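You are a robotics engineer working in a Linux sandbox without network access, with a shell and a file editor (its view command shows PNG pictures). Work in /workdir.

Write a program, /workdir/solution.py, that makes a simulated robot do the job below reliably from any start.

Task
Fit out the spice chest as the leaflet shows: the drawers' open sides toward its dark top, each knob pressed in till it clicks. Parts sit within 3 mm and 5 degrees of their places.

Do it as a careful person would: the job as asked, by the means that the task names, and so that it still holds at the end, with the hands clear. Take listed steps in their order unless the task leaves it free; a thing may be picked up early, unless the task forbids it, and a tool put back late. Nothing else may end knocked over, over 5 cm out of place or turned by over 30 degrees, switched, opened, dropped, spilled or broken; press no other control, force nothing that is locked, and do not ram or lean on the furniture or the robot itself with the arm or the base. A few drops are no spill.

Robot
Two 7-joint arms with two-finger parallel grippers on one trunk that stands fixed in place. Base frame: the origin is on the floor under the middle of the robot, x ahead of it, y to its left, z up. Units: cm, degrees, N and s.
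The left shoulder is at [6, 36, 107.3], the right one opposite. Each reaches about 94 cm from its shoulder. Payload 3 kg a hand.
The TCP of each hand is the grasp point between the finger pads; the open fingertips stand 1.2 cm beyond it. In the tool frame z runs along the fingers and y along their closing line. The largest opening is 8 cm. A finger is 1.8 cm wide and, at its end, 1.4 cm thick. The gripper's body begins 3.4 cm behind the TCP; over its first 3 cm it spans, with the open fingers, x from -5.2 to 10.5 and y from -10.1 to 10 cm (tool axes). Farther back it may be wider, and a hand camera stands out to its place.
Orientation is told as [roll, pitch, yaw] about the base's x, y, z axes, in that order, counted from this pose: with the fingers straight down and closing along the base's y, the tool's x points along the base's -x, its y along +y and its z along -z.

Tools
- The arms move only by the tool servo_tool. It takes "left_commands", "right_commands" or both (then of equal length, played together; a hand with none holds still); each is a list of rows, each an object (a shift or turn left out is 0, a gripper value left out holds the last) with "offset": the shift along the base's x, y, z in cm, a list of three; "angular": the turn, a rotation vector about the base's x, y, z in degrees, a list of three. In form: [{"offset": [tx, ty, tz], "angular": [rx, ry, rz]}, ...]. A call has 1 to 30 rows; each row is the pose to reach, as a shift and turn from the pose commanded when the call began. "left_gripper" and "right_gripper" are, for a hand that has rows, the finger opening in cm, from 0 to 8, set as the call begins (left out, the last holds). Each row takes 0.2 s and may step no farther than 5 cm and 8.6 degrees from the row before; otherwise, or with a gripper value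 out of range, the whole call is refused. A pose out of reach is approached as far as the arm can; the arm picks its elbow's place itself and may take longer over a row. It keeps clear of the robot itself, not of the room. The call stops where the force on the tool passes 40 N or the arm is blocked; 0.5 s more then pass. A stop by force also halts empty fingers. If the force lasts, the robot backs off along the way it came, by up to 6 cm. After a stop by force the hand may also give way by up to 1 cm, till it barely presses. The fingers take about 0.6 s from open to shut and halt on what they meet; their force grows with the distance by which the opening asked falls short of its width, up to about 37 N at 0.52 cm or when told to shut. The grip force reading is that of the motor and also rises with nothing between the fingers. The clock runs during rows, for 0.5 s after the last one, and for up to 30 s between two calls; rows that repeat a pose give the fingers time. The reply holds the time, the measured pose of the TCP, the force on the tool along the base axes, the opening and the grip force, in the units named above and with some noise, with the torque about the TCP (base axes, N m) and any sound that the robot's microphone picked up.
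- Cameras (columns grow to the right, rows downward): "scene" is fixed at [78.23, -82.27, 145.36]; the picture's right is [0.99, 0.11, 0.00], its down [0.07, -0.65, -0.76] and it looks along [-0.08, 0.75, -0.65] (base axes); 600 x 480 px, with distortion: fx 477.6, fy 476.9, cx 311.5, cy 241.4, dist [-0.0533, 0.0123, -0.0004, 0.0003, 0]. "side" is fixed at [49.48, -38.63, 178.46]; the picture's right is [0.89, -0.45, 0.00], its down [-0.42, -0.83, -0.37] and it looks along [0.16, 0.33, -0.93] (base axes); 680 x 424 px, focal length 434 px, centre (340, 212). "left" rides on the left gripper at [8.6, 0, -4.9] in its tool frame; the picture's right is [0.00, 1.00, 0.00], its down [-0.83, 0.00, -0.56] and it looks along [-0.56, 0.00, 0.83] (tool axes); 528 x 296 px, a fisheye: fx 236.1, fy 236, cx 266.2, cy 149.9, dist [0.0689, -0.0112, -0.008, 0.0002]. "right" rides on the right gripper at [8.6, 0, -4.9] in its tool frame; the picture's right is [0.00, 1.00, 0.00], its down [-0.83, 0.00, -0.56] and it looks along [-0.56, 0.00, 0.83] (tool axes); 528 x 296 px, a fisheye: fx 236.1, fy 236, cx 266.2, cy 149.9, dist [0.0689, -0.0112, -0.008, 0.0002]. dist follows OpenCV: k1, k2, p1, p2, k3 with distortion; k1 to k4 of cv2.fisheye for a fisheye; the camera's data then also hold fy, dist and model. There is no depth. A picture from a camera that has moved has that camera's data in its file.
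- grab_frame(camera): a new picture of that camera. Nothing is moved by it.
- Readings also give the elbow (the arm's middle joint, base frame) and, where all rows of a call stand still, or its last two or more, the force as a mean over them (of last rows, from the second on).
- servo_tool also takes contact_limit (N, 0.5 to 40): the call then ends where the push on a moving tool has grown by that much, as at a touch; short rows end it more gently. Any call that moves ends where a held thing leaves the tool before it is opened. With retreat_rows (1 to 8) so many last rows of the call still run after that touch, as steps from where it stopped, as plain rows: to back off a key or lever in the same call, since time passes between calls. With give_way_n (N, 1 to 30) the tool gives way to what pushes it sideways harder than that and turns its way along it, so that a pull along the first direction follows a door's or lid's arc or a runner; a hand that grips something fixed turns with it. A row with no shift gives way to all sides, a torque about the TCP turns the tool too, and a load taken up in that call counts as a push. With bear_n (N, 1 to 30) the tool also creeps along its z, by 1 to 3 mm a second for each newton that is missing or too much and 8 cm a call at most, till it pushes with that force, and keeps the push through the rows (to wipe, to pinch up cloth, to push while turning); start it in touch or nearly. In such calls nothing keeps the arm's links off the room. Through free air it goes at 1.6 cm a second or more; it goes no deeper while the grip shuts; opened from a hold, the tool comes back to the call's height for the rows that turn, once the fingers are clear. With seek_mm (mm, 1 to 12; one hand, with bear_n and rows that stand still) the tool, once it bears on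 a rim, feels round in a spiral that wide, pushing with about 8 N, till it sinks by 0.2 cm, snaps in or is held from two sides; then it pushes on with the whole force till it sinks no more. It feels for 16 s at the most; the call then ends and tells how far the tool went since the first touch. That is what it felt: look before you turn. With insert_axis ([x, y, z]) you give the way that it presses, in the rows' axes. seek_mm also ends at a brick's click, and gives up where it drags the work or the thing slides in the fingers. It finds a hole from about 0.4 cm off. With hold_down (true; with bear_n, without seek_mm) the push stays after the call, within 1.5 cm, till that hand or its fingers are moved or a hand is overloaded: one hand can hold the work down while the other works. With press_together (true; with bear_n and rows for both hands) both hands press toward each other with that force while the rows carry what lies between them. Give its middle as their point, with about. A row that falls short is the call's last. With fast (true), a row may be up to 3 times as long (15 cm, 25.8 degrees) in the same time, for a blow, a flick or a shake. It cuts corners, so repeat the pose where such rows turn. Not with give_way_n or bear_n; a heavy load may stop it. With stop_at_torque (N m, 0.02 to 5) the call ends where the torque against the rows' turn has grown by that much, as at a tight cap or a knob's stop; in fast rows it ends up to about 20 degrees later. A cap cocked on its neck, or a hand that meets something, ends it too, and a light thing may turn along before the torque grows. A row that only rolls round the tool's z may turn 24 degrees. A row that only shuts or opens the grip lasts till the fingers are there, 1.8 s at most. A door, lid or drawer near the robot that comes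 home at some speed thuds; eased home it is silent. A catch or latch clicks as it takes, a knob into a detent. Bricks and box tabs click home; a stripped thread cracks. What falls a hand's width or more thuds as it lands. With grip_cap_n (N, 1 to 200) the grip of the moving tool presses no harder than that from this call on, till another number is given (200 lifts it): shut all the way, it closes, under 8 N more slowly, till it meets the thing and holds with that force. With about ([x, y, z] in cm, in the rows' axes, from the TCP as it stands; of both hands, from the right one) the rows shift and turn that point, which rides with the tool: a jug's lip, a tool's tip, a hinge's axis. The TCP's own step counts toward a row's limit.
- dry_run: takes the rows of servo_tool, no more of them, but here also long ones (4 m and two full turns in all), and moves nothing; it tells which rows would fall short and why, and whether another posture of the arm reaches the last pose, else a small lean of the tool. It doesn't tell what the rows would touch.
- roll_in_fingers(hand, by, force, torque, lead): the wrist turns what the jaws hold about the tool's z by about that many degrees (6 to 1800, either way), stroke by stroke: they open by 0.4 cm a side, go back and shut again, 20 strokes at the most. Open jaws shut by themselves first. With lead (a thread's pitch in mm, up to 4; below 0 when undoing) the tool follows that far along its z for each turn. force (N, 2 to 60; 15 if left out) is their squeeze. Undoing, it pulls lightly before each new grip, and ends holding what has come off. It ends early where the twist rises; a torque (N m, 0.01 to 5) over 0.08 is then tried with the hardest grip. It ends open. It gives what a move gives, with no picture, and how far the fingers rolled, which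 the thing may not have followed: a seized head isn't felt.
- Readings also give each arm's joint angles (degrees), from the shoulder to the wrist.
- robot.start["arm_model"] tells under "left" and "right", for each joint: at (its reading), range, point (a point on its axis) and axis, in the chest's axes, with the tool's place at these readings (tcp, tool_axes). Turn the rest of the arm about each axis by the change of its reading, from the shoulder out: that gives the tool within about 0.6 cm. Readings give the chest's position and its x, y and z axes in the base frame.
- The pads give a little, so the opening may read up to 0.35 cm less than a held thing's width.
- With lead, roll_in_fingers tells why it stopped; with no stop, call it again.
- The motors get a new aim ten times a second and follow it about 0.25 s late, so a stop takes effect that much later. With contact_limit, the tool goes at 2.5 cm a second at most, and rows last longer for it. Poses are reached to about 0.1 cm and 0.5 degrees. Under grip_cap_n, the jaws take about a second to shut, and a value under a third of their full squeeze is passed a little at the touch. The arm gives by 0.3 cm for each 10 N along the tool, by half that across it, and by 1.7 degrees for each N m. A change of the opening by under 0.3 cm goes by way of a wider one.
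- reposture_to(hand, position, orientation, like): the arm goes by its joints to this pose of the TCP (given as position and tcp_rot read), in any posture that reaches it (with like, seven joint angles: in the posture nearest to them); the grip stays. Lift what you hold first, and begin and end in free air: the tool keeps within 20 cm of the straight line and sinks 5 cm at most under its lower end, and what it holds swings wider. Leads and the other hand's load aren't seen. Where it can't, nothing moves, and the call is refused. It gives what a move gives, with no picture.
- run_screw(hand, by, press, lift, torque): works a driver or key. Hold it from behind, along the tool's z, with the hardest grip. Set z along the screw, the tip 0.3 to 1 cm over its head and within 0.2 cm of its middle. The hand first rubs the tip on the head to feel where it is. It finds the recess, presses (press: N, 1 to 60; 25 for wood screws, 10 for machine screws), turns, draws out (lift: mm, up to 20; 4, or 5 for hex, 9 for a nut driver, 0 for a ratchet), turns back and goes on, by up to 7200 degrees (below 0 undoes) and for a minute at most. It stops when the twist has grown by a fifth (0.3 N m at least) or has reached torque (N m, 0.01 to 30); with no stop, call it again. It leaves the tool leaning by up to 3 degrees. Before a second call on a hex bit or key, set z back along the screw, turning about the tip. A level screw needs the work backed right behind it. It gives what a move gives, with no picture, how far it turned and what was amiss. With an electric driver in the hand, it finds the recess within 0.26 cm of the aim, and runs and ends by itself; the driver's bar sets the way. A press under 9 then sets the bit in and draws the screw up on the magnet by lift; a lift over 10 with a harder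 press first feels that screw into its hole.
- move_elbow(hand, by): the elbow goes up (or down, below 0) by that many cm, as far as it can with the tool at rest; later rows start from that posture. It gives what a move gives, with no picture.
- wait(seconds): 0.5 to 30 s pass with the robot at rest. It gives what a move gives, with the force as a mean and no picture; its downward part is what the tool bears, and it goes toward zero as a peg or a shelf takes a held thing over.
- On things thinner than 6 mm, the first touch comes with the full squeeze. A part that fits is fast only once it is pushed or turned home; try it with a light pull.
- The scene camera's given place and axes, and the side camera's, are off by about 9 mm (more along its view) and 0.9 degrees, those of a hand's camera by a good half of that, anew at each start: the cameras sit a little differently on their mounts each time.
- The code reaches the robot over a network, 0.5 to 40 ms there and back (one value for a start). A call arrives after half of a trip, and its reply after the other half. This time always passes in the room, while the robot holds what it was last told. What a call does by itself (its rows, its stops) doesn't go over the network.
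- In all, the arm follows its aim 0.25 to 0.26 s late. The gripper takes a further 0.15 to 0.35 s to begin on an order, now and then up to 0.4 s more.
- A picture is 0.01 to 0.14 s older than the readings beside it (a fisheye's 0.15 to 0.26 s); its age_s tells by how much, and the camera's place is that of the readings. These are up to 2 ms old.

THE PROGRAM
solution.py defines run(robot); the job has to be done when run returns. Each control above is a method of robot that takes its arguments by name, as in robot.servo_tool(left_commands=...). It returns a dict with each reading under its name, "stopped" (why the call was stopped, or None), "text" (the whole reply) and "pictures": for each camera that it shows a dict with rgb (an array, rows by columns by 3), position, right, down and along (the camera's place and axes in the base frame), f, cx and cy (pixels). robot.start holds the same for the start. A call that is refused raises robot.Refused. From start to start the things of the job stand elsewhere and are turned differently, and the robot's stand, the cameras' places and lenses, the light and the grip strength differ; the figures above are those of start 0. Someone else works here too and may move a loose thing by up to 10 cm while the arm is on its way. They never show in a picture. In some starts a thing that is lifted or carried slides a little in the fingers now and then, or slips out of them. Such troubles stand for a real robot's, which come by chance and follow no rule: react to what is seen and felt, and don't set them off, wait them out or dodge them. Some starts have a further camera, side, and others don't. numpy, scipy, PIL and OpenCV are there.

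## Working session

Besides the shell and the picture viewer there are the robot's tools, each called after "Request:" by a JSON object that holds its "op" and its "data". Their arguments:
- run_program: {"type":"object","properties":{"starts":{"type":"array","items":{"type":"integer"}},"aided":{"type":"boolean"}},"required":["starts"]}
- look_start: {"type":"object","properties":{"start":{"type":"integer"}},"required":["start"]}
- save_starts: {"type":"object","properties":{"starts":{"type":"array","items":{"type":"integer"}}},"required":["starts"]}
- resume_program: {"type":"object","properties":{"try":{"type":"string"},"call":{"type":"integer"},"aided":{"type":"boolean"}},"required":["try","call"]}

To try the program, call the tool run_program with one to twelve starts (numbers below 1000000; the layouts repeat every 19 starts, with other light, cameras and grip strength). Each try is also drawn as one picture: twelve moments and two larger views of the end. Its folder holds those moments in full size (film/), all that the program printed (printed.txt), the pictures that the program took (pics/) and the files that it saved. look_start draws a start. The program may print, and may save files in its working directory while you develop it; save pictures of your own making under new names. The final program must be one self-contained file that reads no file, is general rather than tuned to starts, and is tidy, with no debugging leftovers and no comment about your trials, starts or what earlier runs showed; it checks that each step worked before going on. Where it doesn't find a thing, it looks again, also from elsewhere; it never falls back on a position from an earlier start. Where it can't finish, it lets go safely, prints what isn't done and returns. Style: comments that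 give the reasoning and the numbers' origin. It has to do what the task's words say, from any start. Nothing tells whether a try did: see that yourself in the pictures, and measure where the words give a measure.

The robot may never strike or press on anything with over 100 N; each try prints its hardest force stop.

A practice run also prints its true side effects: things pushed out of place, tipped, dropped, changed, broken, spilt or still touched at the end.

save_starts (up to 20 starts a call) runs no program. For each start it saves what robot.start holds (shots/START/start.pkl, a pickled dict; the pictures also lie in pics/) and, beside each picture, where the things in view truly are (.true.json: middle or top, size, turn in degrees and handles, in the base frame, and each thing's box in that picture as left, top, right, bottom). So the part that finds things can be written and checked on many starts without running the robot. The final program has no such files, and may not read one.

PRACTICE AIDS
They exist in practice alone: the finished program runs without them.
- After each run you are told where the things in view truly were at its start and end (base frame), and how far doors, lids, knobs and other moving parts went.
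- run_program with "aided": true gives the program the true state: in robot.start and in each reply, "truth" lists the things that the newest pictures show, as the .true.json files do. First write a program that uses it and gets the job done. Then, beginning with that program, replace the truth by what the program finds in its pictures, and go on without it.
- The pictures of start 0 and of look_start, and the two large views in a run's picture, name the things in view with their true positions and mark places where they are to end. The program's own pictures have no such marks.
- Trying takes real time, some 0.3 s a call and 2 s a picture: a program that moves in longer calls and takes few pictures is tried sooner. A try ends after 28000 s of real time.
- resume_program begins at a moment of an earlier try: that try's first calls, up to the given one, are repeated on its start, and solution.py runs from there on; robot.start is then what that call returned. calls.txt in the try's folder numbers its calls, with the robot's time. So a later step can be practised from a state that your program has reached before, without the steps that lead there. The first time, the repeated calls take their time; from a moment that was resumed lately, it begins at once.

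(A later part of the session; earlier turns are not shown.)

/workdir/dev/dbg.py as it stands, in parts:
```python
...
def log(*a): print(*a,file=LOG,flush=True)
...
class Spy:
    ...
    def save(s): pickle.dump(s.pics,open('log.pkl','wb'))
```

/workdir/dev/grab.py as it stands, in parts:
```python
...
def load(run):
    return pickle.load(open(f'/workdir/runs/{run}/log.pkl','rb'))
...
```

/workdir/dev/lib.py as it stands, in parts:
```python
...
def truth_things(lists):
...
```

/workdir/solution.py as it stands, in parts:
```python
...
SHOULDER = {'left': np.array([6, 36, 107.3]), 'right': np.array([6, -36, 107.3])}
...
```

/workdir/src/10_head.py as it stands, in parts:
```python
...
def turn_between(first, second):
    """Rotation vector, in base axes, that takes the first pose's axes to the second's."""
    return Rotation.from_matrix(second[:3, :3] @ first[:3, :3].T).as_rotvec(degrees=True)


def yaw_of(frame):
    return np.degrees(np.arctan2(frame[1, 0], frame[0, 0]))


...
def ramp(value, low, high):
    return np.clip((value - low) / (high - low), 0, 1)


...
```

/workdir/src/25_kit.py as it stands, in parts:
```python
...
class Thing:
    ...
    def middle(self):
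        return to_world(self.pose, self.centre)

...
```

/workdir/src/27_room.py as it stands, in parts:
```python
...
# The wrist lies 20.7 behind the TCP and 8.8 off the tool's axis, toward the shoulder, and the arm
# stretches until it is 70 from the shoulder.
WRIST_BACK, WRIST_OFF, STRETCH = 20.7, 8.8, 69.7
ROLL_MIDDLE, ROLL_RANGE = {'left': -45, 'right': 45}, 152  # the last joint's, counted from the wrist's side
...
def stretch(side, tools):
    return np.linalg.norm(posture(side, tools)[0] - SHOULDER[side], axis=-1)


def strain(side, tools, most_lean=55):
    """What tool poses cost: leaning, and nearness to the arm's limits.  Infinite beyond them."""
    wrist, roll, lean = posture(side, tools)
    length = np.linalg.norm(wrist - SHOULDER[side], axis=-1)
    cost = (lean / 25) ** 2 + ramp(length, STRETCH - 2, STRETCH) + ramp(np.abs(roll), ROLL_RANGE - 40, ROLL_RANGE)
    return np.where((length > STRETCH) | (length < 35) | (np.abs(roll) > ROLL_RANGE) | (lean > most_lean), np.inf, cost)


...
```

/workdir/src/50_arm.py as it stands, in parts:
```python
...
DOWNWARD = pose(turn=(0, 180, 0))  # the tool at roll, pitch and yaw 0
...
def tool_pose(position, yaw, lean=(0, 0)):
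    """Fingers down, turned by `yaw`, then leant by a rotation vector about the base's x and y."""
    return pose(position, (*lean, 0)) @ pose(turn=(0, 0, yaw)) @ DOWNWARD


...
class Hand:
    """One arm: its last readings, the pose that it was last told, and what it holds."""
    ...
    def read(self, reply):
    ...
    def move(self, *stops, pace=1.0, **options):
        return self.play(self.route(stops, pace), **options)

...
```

```bash
cd /workdir && cat dev/lib.py dev/dbg.py dev/t8.py dev/t9.py mk.sh; cat dev/xlib.py dev/x4.py; ls runs
```

```text
import os
os.environ['OMP_NUM_THREADS']='1'; os.environ['OPENBLAS_NUM_THREADS']='1'
import glob,pickle,time,sys
for f in sorted(glob.glob('/workdir/src/*.py')): exec(compile(open(f).read(),f,'exec'))
np.set_printoptions(precision=3,suppress=True,linewidth=200)
RUNS=[f'004_start{i}' for i in (0,1,3,7,8,18)]+[f'005_start{i}' for i in (2,5,6,9,10,11,12,13,14,15,16,17)]
def tool_of(l,h):
    T=np.eye(4); T[:3,:3]=Rotation.from_euler('xyz',l[h+'_tcp_rot'],degrees=True).as_matrix()@np.diag([-1.,1,-1]); T[:3,3]=l[h+'_position']; return T
def mkview(l,r,mounts):
    h=list(r['pictures'])[0]
    o='left' if h=='right' else 'right'
    return View(r['pictures'][h],mounts[h],(tool_of(l,h),l[h+'_opening']),(tool_of(l,o),l[o+'_opening']))
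KIND={'spice chest case':'case','one-groove shelf':'lower shelf','two-groove shelf':'upper shelf','divider':'divider','small drawer':'small drawer','wide drawer':'wide drawer','drawer knob':'knob','knob rack':'rack','shelf rest':'rest'}
def truth_things(lists):
    th={}
    for L in lists:
        for t in L:
            if t['name'] in KIND: th[(t['name'],tuple(t['centre']))]=t
    out=[]
    for t in th.values():
        x=Thing(KIND[t['name']],level_pose(*t['centre'][:2],t['foot_top_z'][0],t['yaw'])); x.t=t; out.append(x)
    return out
def survey(run):
    L=pickle.load(open(f'/workdir/runs/{run}/log.pkl','rb'))
    mounts={'left':Camera(),'right':Camera()}
    E=L[1:17] if not run.startswith('002') else L
    return [mkview(l,r,mounts) for l,r in E],truth_things([r['truth'] for l,r in E]),mounts,L
def draw(v,things,scene=None,s=2):
    im=cv2.resize(v.image[...,::-1].copy(),None,fx=s,fy=s,interpolation=cv2.INTER_CUBIC)
    for tr in traces_of(things,[v],scene or things):
        tr.snap(1.2)
        for p,o,w in zip(v.pixels(to_world(tr.thing.pose,tr.points)),tr.offset,tr.weight):
            cv2.circle(im,tuple(np.round(((p+.5)*s-.5)*16).astype(int)),16,(0,255,0) if abs(o)<.9 and w>.3 else (0,0,255),-1,cv2.LINE_AA,4)
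    return im
def sheet(ims,out,n=2):
    h=max(i.shape[0] for i in ims); w=max(i.shape[1] for i in ims)
    ims=[cv2.copyMakeBorder(i,0,h-i.shape[0],0,w-i.shape[1],cv2.BORDER_CONSTANT) for i in ims]
    while len(ims)%n: ims.append(ims[0]*0)
    cv2.imwrite('/workdir/tmp/'+out,np.vstack([np.hstack(ims[i:i+n]) for i in range(0,len(ims),n)]))
def calibrated(run):
    views,th,m,L=survey(run); M=pickle.load(open('/workdir/dev/mounts.pkl','rb'))[run]
    for k in m: m[k].mount[:]=M[k][0]; m[k].bench=M[k][1]
    for v in views: v.update()
    return views,th,m,L
def ortho(v,frame,half,z,res=0.04):
    g=np.dstack(np.meshgrid(np.arange(-half[0],half[0],res),np.arange(half[1],-half[1],-res),[z]))
    return v.colours(v.pixels(to_world(frame,g))).astype(np.uint8)[...,::-1]
# ---- development helpers
import pickle, time
np.set_printoptions(precision=2,suppress=True,linewidth=200)
LOG=open('log.txt','w')
def log(*a): print(*a,file=LOG,flush=True)
KIND={'spice chest case':'case','one-groove shelf':'lower shelf','two-groove shelf':'upper shelf','divider':'divider','small drawer':'small drawer','wide drawer':'wide drawer','drawer knob':'knob','knob rack':'rack','shelf rest':'rest'}
def truth_things(L):
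    out=[]
    for t in L:
        if t['name'] in KIND:
            x=Thing(KIND[t['name']],level_pose(*t['centre'][:2],t['foot_top_z'][0],t['yaw'])); out.append(x)
    return out
class Spy:
    def __init__(s,r): s.r=r; s.start=r.start; s.Refused=r.Refused; s.last=r.start; s.pics=[]; s.n=0
    def __getattr__(s,name):
        def f(**k):
            out=getattr(s.r,name)(**k); s.n+=1
            if name=='grab_frame':
                s.pics.append(({a:b for a,b in s.last.items() if a!='pictures'},dict(out))); log(f'#{s.n} pic {len(s.pics)-1}',k['camera'])
            elif name=='dry_run': log(f'#{s.n} dry',out['text'][:300])
            else:
                s.last=out
                hs=[h for h in('left','right') if h+'_commands' in k or k.get('hand')==h] or ['left','right']
                ex=[l for l in out['text'].split('\n') if not l.startswith(('left_','right_','chest','time','left joints','right joints'))]
                for h in hs:
                    log(f"#{s.n} {out['time']:.1f} {name[:5]} {h[0]} n{len(k.get(h+'_commands',[]))}",{a:b for a,b in k.items() if 'commands' not in a} or '',np.array(out[h+'_position']),np.array(out[h+'_tcp_rot']),'F',np.array(out[h+'_force']),'T',np.array(out[h+'_torque']),'o',out[h+'_opening'],out[h+'_gripper_force'],ex or '')
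            return out
        return f
    def save(s): pickle.dump(s.pics,open('log.pkl','wb'))
exec(open('/workdir/dev/lib.py').read())
for run in RUNS[int(sys.argv[1])::2]:
    views,th,m,L=survey(run); t0=time.time()
    learn_bench(views); known=[find_case(views)]
    for kind,n,z in (('wide drawer',1,0),('small drawer',4,0),('rack',1,0),('upper shelf',2,.7),('rest',1,0),('divider',2,.7)):
        rest=[t for t in known if t.kind in('rest','upper shelf')]
        region=around(rest[-1].middle,18) if rest else BENCH
        known+=best_of(kind,level_guesses(kind,views,region,TABLE+z,known,n,True),views,known,n)
    known+=best_of('knob',knob_guesses(views,BENCH,TABLE,known,5),views,known,5)
    t1=time.time(); fit([sliding(t) for t in known],views,known,(1.5,1),True)
    o=[]
    for t in known:
        tr=min([k for k in th if k.kind.split()[-1]==t.kind.split()[-1]],key=lambda k:np.linalg.norm(k.t['centre'][:2]-t.middle[:2]),default=None)
        d=np.linalg.norm(tr.t['centre'][:2]-t.middle[:2]) if tr else -1; e=f'{rating(t,views_of(t.middle,views),known):.2f}'+(f'!{t.kind}{d:.2f}' if abs(d)>.2 else '')
        if 'drawer' in t.kind or 'shelf' in t.kind:
            read_faces(t,views,known); s=np.sign(tr.pose[:3,1]@t.pose[:3,1]); e+=f'({(t.signs[1]-t.signs[0])*s:.0f})' if 'dr' in t.kind else f'({tr.kind[0]}{t.signs[::int(s)].round()})'
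        o.append(e)
    print(run,len(known),round(t1-t0),round(time.time()-t1),*o)
exec(open('/workdir/dev/lib.py').read())
for k in SHAPES:
    if k not in('rest','rack'): t0=time.time(); print(k,len(grips_of(k)[0]),round(time.time()-t0,2))
class H:
    def __init__(s,side): s.side=side; s.held=None
Ls=pickle.load(open('dev/layouts.pkl','rb'))
for k in range(19):
    th=truth_things([Ls[k]]); o=[]; t0=time.time()
    for t in th:
        if t.kind in('rest','rack'): continue
        gone=[x for x in th if x is t or (t.kind=='knob' and x.kind not in('knob','case','rest','rack'))]
        ob=solids_of([x for x in th if x not in gone]); r=[]
        for side in('left','right'):
            h=Holds(H(side),t,ob)
            if len(h.costs): i=h.costs.argmin(); r.append((h.costs[i],side[0],posture(side,t.pose@h.grips[i])[2],h.widths[i]))
        nm=''.join(w[0] for w in t.kind.split())
        if not r: o.append(nm+':NONE')
        else:
            c,s,l,w=min(r)
            if l>1 or c>1.5: o.append(f'{nm}:{s}{l:.0f}/{c:.1f}'+('x' if w>7 else ''))
    print(k,round(time.time()-t0,1),*o)
#!/bin/bash
# mk.sh experiment.py : build a development solution
cd /workdir; cat src/*.py dev/dbg.py "$@" > solution.py; python3 -m pyflakes solution.py 2>/dev/null | head; python3 -c "import ast;ast.parse(open('solution.py').read())"
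HELD=np.array([0.3,0.05,0.3,0.3,3,0.3])
def snap(h):
    h.wait(0.6); return h.look()
def calib(h,c,th):
    sg=1 if h.side=='left' else -1; vs=[]
    for yaw,dx,dy,z,lean in ((0,-3,0,94,(0,0)),(-90,0,3,94,(0,0)),(-180,0,0,94,(0,-15))):
        h.move(tool_pose((c.pose[0,3]+dx,c.pose[1,3]+sg*dy,z),sg*yaw,(sg*lean[0],lean[1])),rest=3); vs.append(h.look())
    fit({c:SLIDES},vs,th,(8,6,4,3,2,1.2,1),True); log('mount',h.mount,c.pose[:3,3],yaw_of(c.pose))
def okyaw(h,T):
    o=T[:3,3]-SHOULDER[h.side]; a=tool_angles(h.side,T)[2]-np.degrees(np.arctan2(o[1],o[0])); lo,hi=YAW_RANGE[h.side]; return min(a-lo,hi-a)
def pick(h,t,th,target,depth=0.4,op=3.0,dx=0):
    gs=[tool_pose((dx,0,t.shape.high[2]-depth),y) for y in((0,180) if t.kind!='knob' else range(0,360,30))]
    g=max(gs,key=lambda g:min(okyaw(h,t.pose@g),okyaw(h,target@g)))
    h.move(shifted(t.pose@g,(0,0,10)),opening=op,rest=3); v=h.look()
    fit({t:SLIDES if t.kind!='knob' else SLIDES*[1,1,1,1,1,1e-3]},[v],th)
    h.move(shifted(t.pose@g,(0,0,2.5))); h.settle(shifted(t.pose@g,(0,0,2.5)),within=0.06); h.move(shifted(h.aim,(0,0,-2.5)),contact_limit=8)
    h.set_opening(0); h.wait(.5); h.grip=inverse(h.tool)@t.pose; h.move(shifted(h.aim,(0,0,3)),pace=0.3); h.move(shifted(h.aim,(0,0,10)),pace=.6)
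def gauge(h,t,th,c=None,extra=[]):
    v=snap(h); t.pose=h.tool@h.grip; p0=t.pose.copy()
    fr={t:HELD}
    if c is not None: fr[c]=SLIDES
    d=fit(fr,[v]+extra,th,(5,3,2,1.2,1)); e=inverse(p0)@t.pose
    log('gauge',e[:3,3],turn_between(np.eye(4),e),'sd',d[t],support(t,[v],th),c and (c.pose[:2,3],yaw_of(c.pose),d[c][[0,1,5]]))
    h.grip=inverse(h.tool)@t.pose
def trial(h,t,c,th,slot,off,seek=True):
    def goal(z): return c.pose@slot@pose((off[0],off[1],z),(0,0,off[2]))@inverse(h.grip)
    h.move(goal(8.5)); gauge(h,t,th,c)
    h.move(goal(7.3),pace=.3); h.settle(goal(7.3))
    def where(tag):
        e=inverse(c.pose@slot)@h.tool@h.grip; log('   ',tag,e[:3,3],turn_between(np.eye(4),e),'F',h.force@c.pose[:3,:3])
        return e[2,3]
    where('TRIAL %s %s'%(t.kind,off))
    st=h.move(shifted(h.aim,(0,0,-1.5)),contact_limit=5); z=where('down')
    if z>6.3 and seek:
        h.play([h.aim],bear_n=8,seek_mm=3); z=where('seek')
    return z
SLOT={'lower shelf':pose((0,-2.7,FLOOR)),'upper shelf':pose((0,2.7,FLOOR))}
import os
START=int(os.getcwd().split('start')[-1]) if 'start' in os.getcwd() else 0
CAMERA=np.eye(4); CAMERA[:3,:3]=Rotation.from_matrix(np.array([[0,1,0],[-.83,0,-.56],[-.56,0,.83]]).T).as_matrix(); CAMERA[:3,3]=[8.6,0,-4.9]
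def lookat(eye,at):
    a=unit(np.array(at,float)-eye); r=unit(np.cross([0,0,1],a)); T=np.eye(4); T[:3,:3]=np.array([r,np.cross(a,r),a]).T; T[:3,3]=eye
    return T@inverse(CAMERA)
def trial(h,t,c,th,slot,off,top=7.0,go=1.5,lim=5):
    def goal(z): return c.pose@slot@pose((off[0],off[1],z),(0,0,off[2]))@inverse(h.grip)
    h.move(goal(top+1.2)); gauge(h,t,th,c)
    h.move(goal(top+.3),pace=.3); h.settle(goal(top+.3))
    def where(): 
        e=inverse(c.pose@slot)@h.tool@h.grip; return np.r_[e[:3,3],turn_between(np.eye(4),e)]
    a=where(); c0=c.pose.copy()
    st=h.move(shifted(h.aim,(0,0,-go)),contact_limit=lim); b=where(); F=h.force@c.pose[:3,:3]
    gauge(h,t,th,c); d=where(); e=inverse(c0)@c.pose
    log('RES',t.kind,'pre',a[[0,1,5]],'post',b[[0,1,2]],'stop' if st else '----','F',F,'seen',d,'case',e[:2,3],round(yaw_of(e),2))
    return d[2]<top-0.7 and abs(d[4])<1.5
def finish(h,t,c,th,slot,op,zend=0):
    for k in range(5):
        if trial(h,t,c,th,slot,(0.05*(k%3-1)*(k>0),0,0)): break
    else: raise SystemExit
    h.move(shifted(c.pose@slot@inverse(h.grip),(0,0,zend)),contact_limit=15); h.set_opening(op); h.move(shifted(h.aim,(0,0,11))); t.pose=c.pose@slot
    v=snap(h); fit({c:SLIDES,t:np.array([.2,.2,2,1,1,1])},[v],th); e=inverse(c.pose@slot)@t.pose; log('RES seated',t.kind,e[:3,3],turn_between(np.eye(4),e))
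def pick(h,t,th,target,depth=0.6,op=3.0,dx=0):
    gs=[tool_pose((dx,0,t.shape.high[2]-depth),y) for y in((0,180) if t.kind!='knob' else range(0,360,30))]
    g=max(gs,key=lambda g:min(okyaw(h,t.pose@g),okyaw(h,target@g)))
    h.move(shifted(t.pose@g,(0,0,10)),opening=op,rest=3); v=h.look()
    fit({t:SLIDES if t.kind!='knob' else SLIDES*[1,1,1,1,1,1e-3]},[v],th)
    h.move(shifted(t.pose@g,(0,0,2.5))); h.settle(shifted(t.pose@g,(0,0,2.5)),within=0.06); h.move(shifted(h.aim,(0,0,-2.5)),contact_limit=8)
    h.set_opening(0); h.grip=inverse(h.tool)@t.pose; h.move(shifted(h.aim,(0,0,11)))
    if h.opening<0.3: raise SystemExit
HELD=np.array([0.15,0.05,0.2,0.3,1.0,0.3])
def trial(h,t,c,th,slot,off,top=7.0,var=1,deep=0.8):
    def goal(z): return c.pose@slot@pose((off[0],off[1],z),(0,0,off[2]))@inverse(h.grip)
    h.move(goal(top+1.2)); gauge(h,t,th,c)
    h.move(goal(top+.3),pace=.3); h.settle(goal(top+.3),tries=2)
    def where(): 
        e=inverse(c.pose@slot)@h.tool@h.grip; return np.r_[e[:3,3],turn_between(np.eye(4),e)]
    a=where(); c0=c.pose.copy()
    st=h.play([shifted(h.aim,(0,0,-z)) for z in np.arange(0.1,0.35+deep,0.1)],contact_limit=2.5); b=where(); s=b; t0=h.reply['time']
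    if st:
        ax=(c.pose@slot)[:3,0]; ay=(c.pose@slot)[:3,1]
        if var==1:
            xs=np.r_[np.linspace(0,.3,6)[1:],np.linspace(.3,-.3,11)[1:],np.linspace(-.3,0,6)[1:]]
            h.play([shifted(h.aim,ax*x) for x in xs],bear_n=3)
        elif var==2: h.play([h.aim],bear_n=4,seek_mm=4)
        elif var==3:
            k=np.arange(1,31); rr=0.3*np.minimum(k/22,(30-k)/3)
            h.play([shifted(h.aim,r*(ax*np.cos(i*.7)+ay*np.sin(i*.7))) for i,r in zip(k,rr)],bear_n=3)
        s=where()
    dt=h.reply['time']-t0
    gauge(h,t,th,c); d=where(); e=inverse(c0)@c.pose
    log('RES',t.kind,'v',var,'pre',a[[0,1,5]],'z',round(b[2],2),'stop' if st else '----','swept',s[:3],round(dt),'seen',d[[0,1,2,4]],'case',e[:2,3],round(yaw_of(e),2))
    return d[2]<top-0.55 and abs(d[4])<3
def finish(h,t,c,th,slot,op,zend=0):
    for k in range(5):
        if trial(h,t,c,th,slot,(0,0,0)): break
    else: raise SystemExit
    h.move(shifted(c.pose@slot@inverse(h.grip),(0,0,zend)),contact_limit=10); h.set_opening(op); h.move(shifted(h.aim,(0,0,11))); t.pose=c.pose@slot
    v=snap(h); fit({c:SLIDES},[v],th); t.pose=c.pose@slot
def run(robot):
    r=Spy(robot); L=Hand(r,'left'); R=Hand(r,'right'); mode=(START//19)%4
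    try:
        th=truth_things(robot.start['truth']); K=lambda k:[t for t in th if t.kind==k]
        c=K('case')[0]
        R.move(tool_pose((45,-42,104),0))
        calib(L,c,th)
        for k in ('lower shelf','upper shelf'):
            t=K(k)[0]; slot=SLOT[k]; pick(L,t,th,c.pose@slot)
            L.move(shifted(c.pose@slot@inverse(L.grip),(0,0,11)))
            if mode==0:
                for x in (.2,-.2,.3,-.12,.12): trial(L,t,c,th,slot,(x,0,0),var=1 if k[0]=='l' else 3)
            finish(L,t,c,th,slot,2.2)
        for i,t in enumerate(K('divider')):
            slot=pose((0,5.4*i,FLOOR),(0,0,90)); pick(L,t,th,c.pose@slot)
            L.move(shifted(c.pose@slot@inverse(L.grip),(0,0,11)))
            if mode<2:
                for off in ((.2,0,0),(-.2,0,0),(.12,.1,0),(-.12,-.1,0),(0,.2,0),(0,0,0)): trial(L,t,c,th,slot,off,var=(1,3,1,2)[2*mode+i])
            finish(L,t,c,th,slot,2.2)
        if mode<2: return
        L.move(tool_pose((45,42,104),0)); calib(R,c,th)
        ds=sorted(K('small drawer'),key=lambda t:t.pose[1,3])[1:3]
        for i,t in enumerate(ds):
            slot=pose((3.95*(2*i-1),5.4*(1-i),FLOOR)); pick(R,t,th,c.pose@slot,op=6.5)
            R.move(shifted(c.pose@slot@inverse(R.grip),(0,0,11)))
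            finish(R,t,c,th,slot,5.5,2.0); t.slot=slot
        R.move(tool_pose((45,-42,104),0))
        ks=sorted(K('knob'),key=lambda t:t.pose[0,3])
        for i,t in enumerate((ks[0],ks[2])):
            d=ds[i]; d.pose=c.pose@d.slot; slot=d.slot@pose((0,0,7-0.9)); pick(L,t,th,c.pose@slot,op=4,depth=0.6)
            L.move(shifted(c.pose@slot@inverse(L.grip),(0,0,6)))
            for off in ((0.25,0,0),(0,0.15,0),(-.1,0,0),(0,-0.05,0),(0,0,0)) if i==0 else ((0,0,0),):
                trial(L,t,c,th,slot,off,top=0.9,deep=0.3,var=mode)
            for k in range(10):
                if L.move(shifted(L.aim,(0,0,-0.12))): break
            L.set_opening(3); L.move(shifted(L.aim,(0,0,6))); snap(L)
    finally: r.save()
002_start4
003_start4
004_start0
004_start1
004_start18
004_start3
004_start7
004_start8
005_start10
005_start11
005_start12
005_start13
005_start14
005_start15
005_start16
005_start17
005_start2
005_start5
005_start6
005_start9
006_start14
006_start4
007_start9
008_start28
008_start47
008_start66
008_start9
009_start104
009_start123
009_start142
009_start28
009_start47
009_start85
```

View /workdir/start0/pics/000_scene.png

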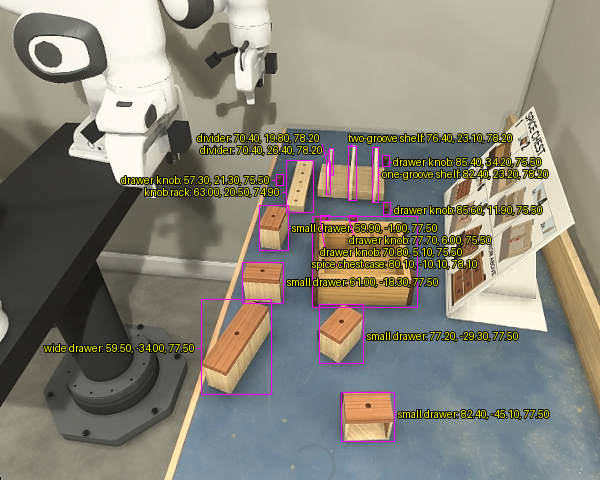

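```bash
cd /workdir && cat dev/plotl.py && python3 dev/plotl.py; cat > dev/t10.py <<'E'
exec(open('/workdir/dev/lib.py').read())
Ls=pickle.load(open('dev/layouts.pkl','rb'))
print({t['name'] for t in Ls[0]})
for k in range(19):
    th=truth_things([Ls[k]]); o=[]
    for t in th:
        d=min(np.linalg.norm(t.middle[:2]-SHOULDER[s][:2]) for s in SHOULDER)
        if d>79 and t.kind not in('rest','rack'): o.append(f"{t.kind}({t.middle[0]:.0f},{t.middle[1]:.0f},y{yaw_of(t.pose):.0f}) {d:.0f}")
    lf=[(t['name'],t['centre'],t.get('size'),t.get('yaw')) for t in Ls[k] if 'leaf' in t['name']]
    print(k,*o,lf[:1])
E
python3 dev/t10.py; python3 -c "
import pickle,json
s=pickle.load(open('shots/0/start.pkl','rb'))
print(json.dumps(s['arm_model']['right'],default=lambda x:x.tolist()))"
```

```text
exec(open('/workdir/dev/lib.py').read())
Ls=pickle.load(open('dev/layouts.pkl','rb'))
ims=[]
S=3.3
def P(x,y): return (int((60-y)*S),int((105-x)*S))
for k in range(19):
    im=np.full((int(58*S),int(125*S),3),255,np.uint8)
    for sh in (36,-36):
        for r,c in ((78.5,(200,200,255)),(89.7,(220,220,220))): cv2.circle(im,P(6,sh),int(r*S),c,1)
    cv2.line(im,P(52.5,60),P(52.5,-70),(200,200,200))
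    for t in truth_things([Ls[k]]):
        lo,hi=t.shape.low,t.shape.high
        q=to_world(t.pose,[[lo[0],lo[1],0],[hi[0],lo[1],0],[hi[0],hi[1],0],[lo[0],hi[1],0]])
        col={'case':(0,100,200),'knob':(200,0,200),'rest':(0,150,0),'rack':(150,150,0)}.get(t.kind,(0,0,200) if 'drawer' in t.kind else (80,80,80))
        cv2.polylines(im,[np.array([P(*p[:2]) for p in q])],True,col,1)
        if t.kind=='case' or 'drawer' in t.kind: cv2.line(im,P(*q[2,:2]),P(*q[3,:2]),(0,0,0),2)
    cv2.putText(im,str(k),(3,15),0,.5,(0,0,0)); im[-1]=0; im[:,-1]=0
    ims.append(im)
sheet(ims,'lay.png',4)
{'drawer knob', 'small drawer', 'knob rack', 'one-groove shelf', 'spice chest case', 'wide drawer', 'two-groove shelf', 'shelf rest', 'divider'}
0 knob(85,34,y-104) 79 knob(86,12,y97) 83 []
1 lower shelf(85,22,y-90) 80 small drawer(90,-26,y-59) 85 []
2 lower shelf(89,24,y-94) 84 []
3 case(83,10,y87) 81 lower shelf(90,34,y-94) 84 small drawer(90,-30,y-47) 84 small drawer(88,-13,y157) 85 []
4 lower shelf(89,23,y-95) 84 small drawer(83,-3,y90) 84 small drawer(88,-38,y22) 82 []
5 lower shelf(86,24,y-87) 81 small drawer(89,-24,y102) 84 small drawer(85,-38,y-176) 79 []
6 small drawer(89,-25,y-127) 83 []
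7 lower shelf(88,32,y-67) 82 small drawer(92,-40,y-83) 86 knob(92,18,y-16) 88 []
8 lower shelf(87,21,y-94) 82 small drawer(90,-29,y-93) 84 knob(90,6,y88) 89 []
9 wide drawer(85,-18,y99) 81 []
10 lower shelf(86,36,y-80) 80 small drawer(94,-21,y136) 89 knob(90,16,y0) 86 []
11 lower shelf(90,26,y-100) 84 small drawer(87,-30,y-36) 81 []
12 lower shelf(86,30,y-121) 80 small drawer(87,-13,y-112) 84 small drawer(94,-30,y168) 88 knob(89,13,y145) 86 []
13 lower shelf(84,25,y-87) 79 small drawer(92,-34,y-160) 86 []
14 lower shelf(87,26,y-86) 82 small drawer(86,-8,y-21) 85 small drawer(96,-30,y115) 90 []
15 case(79,3,y178) 80 lower shelf(87,27,y-105) 82 small drawer(84,-19,y70) 80 knob(89,16,y96) 86 []
16 lower shelf(85,20,y-90) 81 small drawer(89,-42,y-48) 83 knob(93,30,y-72) 88 knob(81,9,y-19) 79 []
17 lower shelf(89,28,y-95) 83 small drawer(89,-29,y-112) 84 []
18 small drawer(86,-25,y-71) 81 small drawer(84,-9,y-16) 83 knob(91,30,y171) 85 []
{"at": [7.92, -18.96, 8.3, 139.95, 3.14, 58.85, 14.14], "range": [[-164.0, 164.0], [-99.0, 99.0], [-164.0, 164.0], [6.0, 174.0], [-164.0, 164.0], [-33.0, 179.0], [-209.0, 119.0]], "point": [[6.0, -36.0, 0.0], [6.0, -36.0, 0.0], [-4.17, -37.41, 29.89], [3.31, -35.17, 32.54], [39.2, -25.66, 19.73], [39.2, -25.66, 19.73], [47.74, -23.51, 9.03]], "axis": [[0.0, 0.0, 1.0], [-0.1377, 0.9905, 0.0], [-0.3218, -0.0447, 0.9458], [-0.2715, 0.9613, -0.0469], [0.8299, 0.2091, -0.5172], [-0.2444, 0.9697, 0.0], [0.0001, 0.0, -1.0]], "slides": [false, false, false, false, false, false, false], "tcp": [47.74, -23.51, -0.97], "tool_axes": [[-1.0, 0.0, -0.0001], [0.0, 1.0, 0.0], [0.0001, 0.0, -1.0]]}
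```

View /workdir/tmp/lay.png

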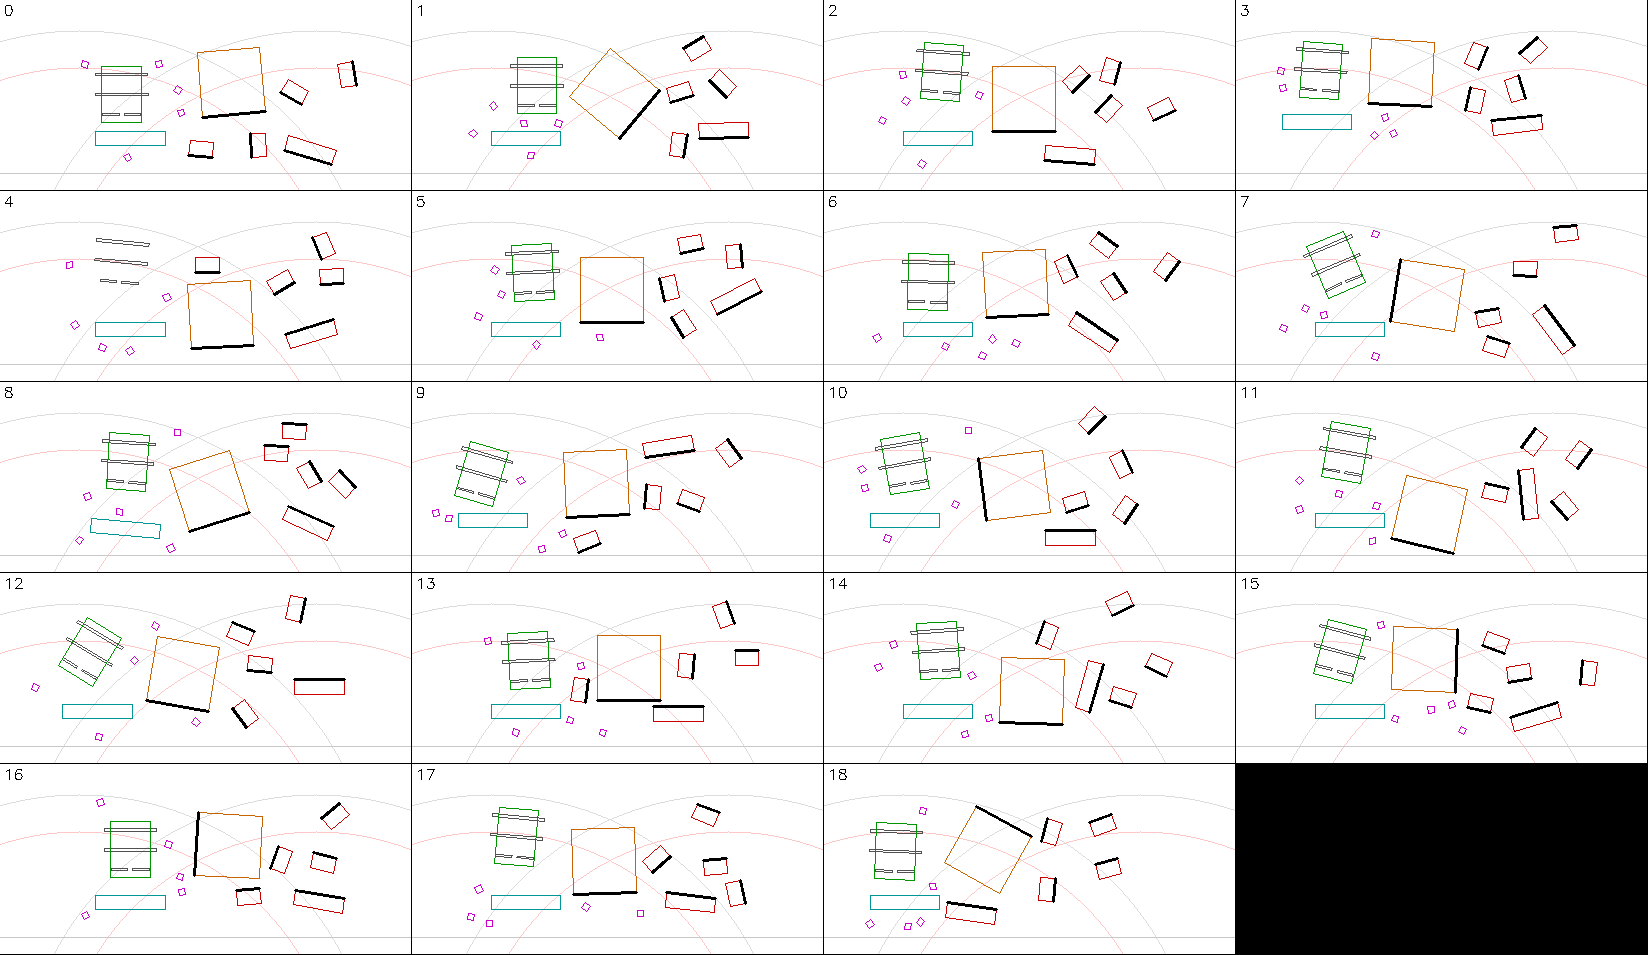

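```bash
cd /workdir && cat > dev/x5.py <<'E'
def run(robot):
    r=Spy(robot); L=Hand(r,'left'); R=Hand(r,'right'); L.other,R.other=R,L
    def real(h):
        q=np.radians(h.reply[h.side+'_joint angles'][3]-26.77); return round(float(np.sqrt(32.66**2+39.28**2+2*32.66*39.28*np.cos(q))),2)
    def rep(tag,T): log('RES',tag,'want',round(float(stretch('right',T)),2),'model',round(float(stretch('right',R.tool)),2),'real',real(R),'err',(R.tool[:3,3]-T[:3,3]),turn_between(T,R.tool),R.reply['right_joint angles'])
    try:
        for lean,z in ((45,92),(60,96),(25,92)):
            def at(s):
                xs=np.arange(60,100,0.02); Ts=np.array([tool_pose((x,-40,z),0,(0,-lean)) for x in xs]); return Ts[np.argmin(abs(stretch('right',Ts)-s))]
            R.move(at(66)); rep(lean,at(66))
            for s in (69,70,70.5,71,71.5):
                T=at(s)
                if T[0,3]>96: break
                R.move(T,pace=0.3); rep(lean,T)
                if np.linalg.norm(R.tool[:3,3]-T[:3,3])>.2:
                    R.move(T,pace=0.3); rep('again',T)
                    try:
                        e=Rotation.from_matrix((T@DOWNWARD)[:3,:3]).as_euler('xyz',degrees=True)
                        R.read(r.reposture_to(hand='right',position=T[:3,3].tolist(),orientation=e.tolist())); R.aim=R.tool.copy(); rep('repost',T)
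                    except robot.Refused as x: log('RES refused',x)
    finally: r.save()
E
./mk.sh dev/x5.py
```

```text
(no output)
```

Request:
{"op": "run_program", "data": {"starts": [0]}}

```text
start 0: the program ran to its end; ended at 13 s after 9 calls; force stops 0; side effects: none; picture: runs/010_start0/film.png
truly, at the start (base frame, cm): spice chest case middle [80.1, -10.1, 78.1], turned 95.0 degrees; one-groove shelf middle [82.4, 23.2, 78.2], turned -90.0 degrees; two-groove shelf middle [76.4, 23.1, 78.2], turned -90.0 degrees; divider middle [70.4, 26.4, 78.2], turned -90.0 degrees; divider middle [70.4, 19.8, 78.2], turned -90.0 degrees; wide drawer middle [59.5, -34.0, 77.5], turned 73.0 degrees; small drawer middle [61.0, -18.3, 77.5], turned 1.0 degrees; small drawer middle [82.4, -45.1, 77.5], turned -171.0 degrees; small drawer middle [59.9, -1.0, 77.5], turned 84.0 degrees; small drawer middle [77.2, -29.3, 77.5], turned 60.0 degrees; drawer knob middle [77.7, 6.0, 75.5], turned -40.0 degrees; drawer knob middle [85.4, 34.2, 75.5], turned -104.0 degrees; drawer knob middle [57.3, 21.3, 75.5], turned -143.0 degrees; drawer knob middle [70.8, 5.1, 75.5], turned 107.0 degrees; drawer knob middle [85.6, 11.9, 75.5], turned 97.0 degrees; knob rack middle [63.0, 20.5, 74.9], turned -90.0 degrees
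truly, at the end (base frame, cm): spice chest case middle [80.1, -10.1, 78.1], turned 95.0 degrees; one-groove shelf middle [82.4, 23.2, 78.2], turned -90.0 degrees; two-groove shelf middle [76.4, 23.1, 78.2], turned -90.0 degrees; divider middle [70.4, 26.4, 78.2], turned -90.0 degrees; divider middle [70.4, 19.8, 78.2], turned -90.0 degrees; wide drawer middle [59.5, -34.0, 77.5], turned 73.0 degrees; small drawer middle [61.0, -18.3, 77.5], turned 1.0 degrees; small drawer middle [82.4, -45.1, 77.5], turned -171.0 degrees; small drawer middle [59.9, -1.0, 77.5], turned 84.0 degrees; small drawer middle [77.2, -29.3, 77.5], turned 60.0 degrees; drawer knob middle [77.7, 6.0, 75.5], turned -40.0 degrees; drawer knob middle [85.4, 34.2, 75.5], turned -104.0 degrees; drawer knob middle [57.3, 21.3, 75.5], turned -143.0 degrees; drawer knob middle [70.8, 5.1, 75.5], turned 107.0 degrees; drawer knob middle [85.6, 11.9, 75.5], turned 97.0 degrees; knob rack middle [63.0, 20.5, 74.9], turned -90.0 degrees
```

```bash
cd /workdir && cat runs/010_start0/log.txt | cut -c1-420
```

```text
#1 3.0 servo r n12  [ 92.36 -39.97  91.93] [ -0.1 -44.8   0.2] F [-0.4 -0.2 -0.4] T [ 0.01 -0.05  0.01] o 8.0 0.1 
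RES 45 want 66.0 model 65.99 real 66.02 err [-0.04  0.03 -0.07] [-0.07  0.2   0.13] [-6.7, 55.7, 5.2, 73.8, -4.2, 6.0, -1.7]
#2 4.6 servo r n4  [ 95.38 -39.95  92.02] [ -0.1 -45.    0.2] F [-0.4  0.  -0.7] T [ 0.   -0.02 -0.04] o 8.0 0.1 
RES 45 want 69.0 model 68.96 real 69.0 err [-0.04  0.05  0.02] [-0.07 -0.    0.13] [-5.9, 63.1, 5.3, 59.8, -4.0, 12.3, -2.1]
#3 5.9 servo r n3  [ 93.7  -39.99  96.15] [  0.5 -60.   -0.4] F [ 0.5 -0.4 -0.2] T [0.02 0.01 0.02] o 8.0 0.0 
RES 60 want 66.0 model 66.0 real 66.02 err [0.02 0.01 0.15] [ 0.25 -0.    0.03] [-7.5, 57.1, 6.6, 73.8, -4.3, -10.5, -2.3]
#4 7.9 servo r n6  [ 88.58 -40.    92.05] [  0.  -25.2   0.1] F [ 0.3 -0.6  0.7] T [-0.02 -0.03 -0.01] o 8.0 0.0 
RES 25 want 66.0 model 65.91 real 65.92 err [-0.04  0.    0.05] [ 0.  -0.2  0.1] [-6.4, 49.7, 4.7, 74.2, -3.6, 31.2, -1.5]
#5 9.5 servo r n4  [ 91.62 -40.03  92.01] [ -0.1 -25.1   0.1] F [-0.3 -0.3  0.2] T [-0.01 -0.06  0.01] o 8.0 0.1 
RES 25 want 69.0 model 68.97 real 68.98 err [-0.   -0.03  0.01] [-0.09 -0.1   0.06] [-5.6, 57.6, 4.6, 59.9, -3.5, 37.6, -1.8]
#6 10.3 servo r n1  [ 92.58 -40.06  91.98] [  0.  -25.1   0.1] F [0.  0.3 0.1] T [0.   0.   0.02] o 8.0 0.1 
RES 25 want 70.0 model 69.93 real 69.95 err [-0.04 -0.06 -0.02] [ 0.  -0.1  0.1] [-5.3, 60.9, 4.5, 53.9, -3.5, 40.3, -1.9]
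#7 11.1 servo r n1  [ 93.05 -40.02  92.01] [  0.  -25.1   0.1] F [-0.1 -0.1 -0.3] T [ 0.    0.01 -0.04] o 8.0 0.2 
RES 25 want 70.5 model 70.4 real 70.4 err [-0.07 -0.02  0.01] [ 0.  -0.1  0.1] [-5.1, 62.6, 4.5, 50.6, -3.5, 41.8, -2.0]
#8 12.0 servo r n1  [ 93.57 -40.05  92.02] [  0.  -25.1   0.1] F [ 0.3 -0.1 -0.6] T [-0.02 -0.01  0.05] o 8.0 0.1 
RES 25 want 71.0 model 70.92 real 70.91 err [-0.05 -0.05  0.02] [ 0.  -0.1  0.1] [-5.0, 65.0, 4.5, 46.3, -3.4, 43.7, -2.1]
#9 12.8 servo r n1  [ 94.11 -40.04  92.02] [  0.  -25.1   0.1] F [-0.8 -1.3  0.3] T [ 0.   -0.02  0.01] o 8.0 0.1 
RES 25 want 71.5 model 71.46 real 71.46 err [-0.01 -0.04  0.02] [ 0.  -0.1  0.1] [-4.6, 68.4, 4.4, 40.1, -3.4, 46.5, -2.2]
```

```bash
cd /workdir && grep -h "out of reach" runs/00*/log.txt | cut -c1-330 | head -20; cat dev/x2.py
```

```text
#69 80.0 servo r n13  [ 85.87 -40.43  96.78] [-0.1  0.  -0.1] F [-0.3  0.6 -1. ] T [-0.01  0.   -0.04] o 8.01 0.1 ['right hand out of reach, approached as far as the arm can: row 11 (row 11: the arm is stretched; short by 3.0 cm and 0.0 degrees)']
#69 83.1 servo r n13  [ 85.89 -40.46  96.5 ] [0.  0.  0.1] F [-0.8 -0.6  0.4] T [ 0.02 -0.01 -0.04] o 8.0 0.2 ['right hand out of reach, approached as far as the arm can: row 11 (row 11: the arm is stretched; short by 3.1 cm and 0.0 degrees)']
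#139 203.0 servo r n14  [73.93  7.28 91.96] [-0.2 -0.2 90.2] F [-0.8 -0.2 -0.5] T [ 0.02  0.03 -0.03] o 4.46 33.7 ['right hand out of reach, approached as far as the arm can: row 14 (row 14: the arm is stretched; short by 0.8 cm and 3.0 degrees)']
#140 203.7 servo r n1  [73.87  7.5  91.06] [ 0.  -0.1 91. ] F [ 0.4  0.1 -0.4] T [ 0.02  0.02 -0.02] o 4.46 34.0 ['right hand out of reach, approached as far as the arm can: row 1 (row 1: the arm is stretched; short by 1.9 cm and 2.0 degrees)']
#143 206.1 servo r n4  [73.79  7.7  89.7 ] [ 0.1 -0.4 92. ] F [-1.1  0.2  0.1] T [0.03 0.01 0.  ] o 4.46 34.1 ['right hand out of reach, approached as far as the arm can: row 3 (row 3: the arm is stretched; short by 1.0 cm and 1.0 degrees)']
#144 206.9 servo r n1  [73.78  7.79 89.01] [ 0.2 -0.3 92.5] F [-0.4  0.2 -0.4] T [0.   0.   0.02] o 4.46 34.1 ['right hand out of reach, approached as far as the arm can: row 1 (row 1: the arm is stretched; short by 0.8 cm and 0.0 degrees)']
#145 207.6 servo r n1  [73.81  7.81 88.71] [ 0.1 -0.4 92.5] F [ 0.6 -0.8 -0.7] T [-0.03 -0.01  0.01] o 4.46 34.2 ['right hand out of reach, approached as far as the arm can: row 1 (row 1: the arm is stretched; short by 0.6 cm and 0.0 degrees)']
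#150 216.4 servo r n1  [73.77  7.88 88.45] [ 0.1 -0.2 92.5] F [-0.7 -0.5 -0.8] T [0.03 0.   0.02] o 4.46 34.0 ['right hand out of reach, approached as far as the arm can: row 1 (row 1: the arm is stretched; short by 0.7 cm and 0.0 degrees)']
#153 218.6 servo r n1  [73.77  7.81 88.48] [ 0.2 -0.2 93. ] F [-0.1 -1.  -0.2] T [-0.02  0.02  0.02] o 4.46 34.0 ['right hand out of reach, approached as far as the arm can: row 1 (row 1: the arm is stretched; short by 0.4 cm and 0.0 degrees)']
#154 219.3 servo r n1  [73.76  7.8  88.51] [ 0.1 -0.2 93. ] F [-0.4 -0.2 -0.5] T [0.01 0.01 0.03] o 4.46 34.3 ['right hand out of reach, approached as far as the arm can: row 1 (row 1: the arm is stretched; short by 0.4 cm and 0.0 degrees)']
#155 220.1 servo r n1  [73.72  7.73 88.38] [ 0.2 -0.1 93. ] F [ 0.2 -1.2  0.1] T [0.03 0.04 0.01] o 4.46 34.1 ['right hand out of reach, approached as far as the arm can: row 1 (row 1: the arm is stretched; short by 0.5 cm and 0.0 degrees)']
#157 223.8 servo r n20 {'bear_n': 3} [73.63  8.03 88.02] [ 0.1 -0.2 93. ] F [ 0.2 -1.7  1.6] T [-0.03  0.01 -0.04] o 4.46 34.0 ['right hand out of reach, approached as far as the arm can: row 6 (row 6: the arm is stretched; short by 0.1 cm and 0.0 degrees)']
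#160 225.8 servo r n1  [73.66  8.01 88.02] [ 0.2 -0.2 93. ] F [0.4 0.3 1.2] T [-0.04  0.01  0.  ] o 4.46 33.9 ['right hand out of reach, approached as far as the arm can: row 1 (row 1: the arm is stretched; short by 1.2 cm and 0.0 degrees)']
#163 227.8 servo r n1  [73.7   7.91 88.06] [ 0.   0.2 93. ] F [-0.1 -0.2 -0.2] T [ 0.02 -0.02  0.02] o 4.46 34.3 ['right hand out of reach, approached as far as the arm can: row 1 (row 1: the arm is stretched; short by 0.5 cm and 0.0 degrees)']
#164 228.6 servo r n1  [73.7   7.94 88.11] [-0.1  0.2 93. ] F [-0.8 -0.1 -0.8] T [ 0.01 -0.02  0.05] o 4.46 34.0 ['right hand out of reach, approached as far as the arm can: row 1 (row 1: the arm is stretched; short by 0.4 cm and 0.0 degrees)']
#165 229.3 servo r n1  [73.7   7.92 88.21] [ 0.2 -0.2 93. ] F [ 0.   0.1 -0.5] T [-0.04 -0.04  0.01] o 4.46 33.8 ['right hand out of reach, approached as far as the arm can: row 1 (row 1: the arm is stretched; short by 0.5 cm and 0.0 degrees)']
#167 232.4 servo r n20 {'bear_n': 3} [73.52  8.07 88.02] [ 0.3 -0.2 93. ] F [ 0.7 -1.1  2.7] T [ 0.05 -0.03 -0.01] o 4.46 33.8 ['right hand out of reach, approached as far as the arm can: row 5 (row 5: the arm is stretched; short by 0.0 cm and 0.0 degrees)']
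#170 234.4 servo r n1  [73.51  8.14 88.01] [ 0.3 -0.2 93. ] F [0.5 0.3 2.8] T [0.05 0.02 0.01] o 4.46 33.9 ['right hand out of reach, approached as far as the arm can: row 1 (row 1: the arm is stretched; short by 1.4 cm and 0.0 degrees)']
#173 236.5 servo r n1  [73.51  8.13 88.01] [ 0.3 -0.2 93. ] F [0.6 0.7 2.6] T [0.05 0.03 0.  ] o 4.46 33.9 ['right hand out of reach, approached as far as the arm can: row 1 (row 1: the arm is stretched; short by 0.6 cm and 0.0 degrees)']
#174 237.2 servo r n1  [73.59  7.94 88.01] [ 0.4 -0.2 93. ] F [ 0.6 -0.1  1.5] T [ 0.04  0.05 -0.02] o 4.46 33.6 ['right hand out of reach, approached as far as the arm can: row 1 (row 1: the arm is stretched; short by 0.6 cm and 0.0 degrees)']
def run(robot):
    r=Spy(robot); L=Hand(r,'left'); R=Hand(r,'right')
    try:
        # hand shape
        L.move(tool_pose((55,8,100),0))
        R.move(tool_pose((55,-18,100),-90,(50,0)))
        for op in (8,4,0.8):
            L.set_opening(op)
            for yaw in ((0,45,90,-90,-135,-180) if op!=4 else (0,-180)):
                L.move(tool_pose((55,8,100),yaw),rest=3); R.look()
        L.move(tool_pose((55,20,100),0),opening=8)
        R.move(tool_pose((45,-42,104),0))
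        th=truth_things(robot.start['truth']); K=lambda k:[t for t in th if t.kind==k]
        c=K('case')[0]; calib(L,c,th)
        t=K('lower shelf')[0]; slot=SLOT[t.kind]
        pick(L,t,th,c.pose@slot)
        L.move(shifted(c.pose@slot@inverse(L.grip),(0,0,12)))
        for off in ((0,0,0),(0,0.05,0),(0,0.1,0),(0,-0.2,0),(0.1,0,0),(0.2,0,0),(0,0,0.5),(0,0,1),(0.15,0.15,1),(0,0,0)):
            z=trial(L,t,c,th,slot,off)
        if z<6.8:
            L.move(shifted(L.aim,(0,0,-z-0.3)),contact_limit=12); L.set_opening(2.5); L.move(shifted(L.aim,(0,0,12))); snap(L)
    finally: r.save()
```

```bash
cd /workdir && python3 - <<'E'
import re
s=open('src/27_room.py').read()
s=s.replace("# stretches until it is 70 from the shoulder.","# stretches until it is 71.9 from the shoulder.").replace("20.7, 8.8, 69.7","20.7, 8.8, 71.7").replace("ramp(length, STRETCH - 2, STRETCH)","ramp(length, STRETCH - 2.2, STRETCH)")
open('src/27_room.py','w').write(s)
E
python3 dev/t9.py
```

```text
case 168 0.02
lower shelf 5048 1.34
upper shelf 5028 1.29
divider 7968 1.6
small drawer 9532 2.65
wide drawer 4872 1.74
knob 1224 0.09
0 1.0 k:l8/0.1 k:l23/0.9
1 0.7 ls:l8/0.9 sd:r15/4.4x k:l8/0.2
2 0.6 ls:NONE k:l15/1.9
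3 0.6 ls:NONE sd:r23/1.6 sd:r22/1.5 k:l23/1.8 k:l8/0.1
4 0.6 ls:NONE sd:r15/2.1x sd:r8/0.7
5 0.6 ls:l15/1.8 sd:r15/2.1x sd:r8/0.3 k:l22/0.9
6 0.7 sd:r7/0.3 sd:r23/1.2
7 0.8 ls:l15/1.4 sd:r23/2.7x k:NONE
8 0.6 ls:NONE sd:r8/0.4 sd:r15/2.6x k:NONE
9 0.7 wd:NONE k:l15/0.5 k:l7/0.1
10 0.6 ls:l8/0.8 sd:NONE k:NONE
11 0.7 ls:NONE sd:r8/0.5 k:l45/6.1
12 0.8 ls:l15/0.5 sd:r23/1.6 sd:r22/2.1 k:NONE k:l30/1.5 k:l8/0.1
13 0.7 ls:l8/0.3 sd:r15/3.2 k:l8/0.1 k:l8/0.3
14 0.6 ls:NONE sd:r15/1.7 sd:r38/5.0x k:r30/2.5
15 0.8 ls:NONE sd:r8/0.4 k:NONE k:r15/1.7 k:l7/0.1
16 0.8 ls:l8/1.0 sd:r15/1.1 k:r23/1.3 k:l45/6.1 k:l8/0.2
17 0.7 ls:NONE sd:r15/2.3x k:l30/1.5
18 0.7 sd:r8/1.8x sd:r15/1.3 k:l23/1.6
```

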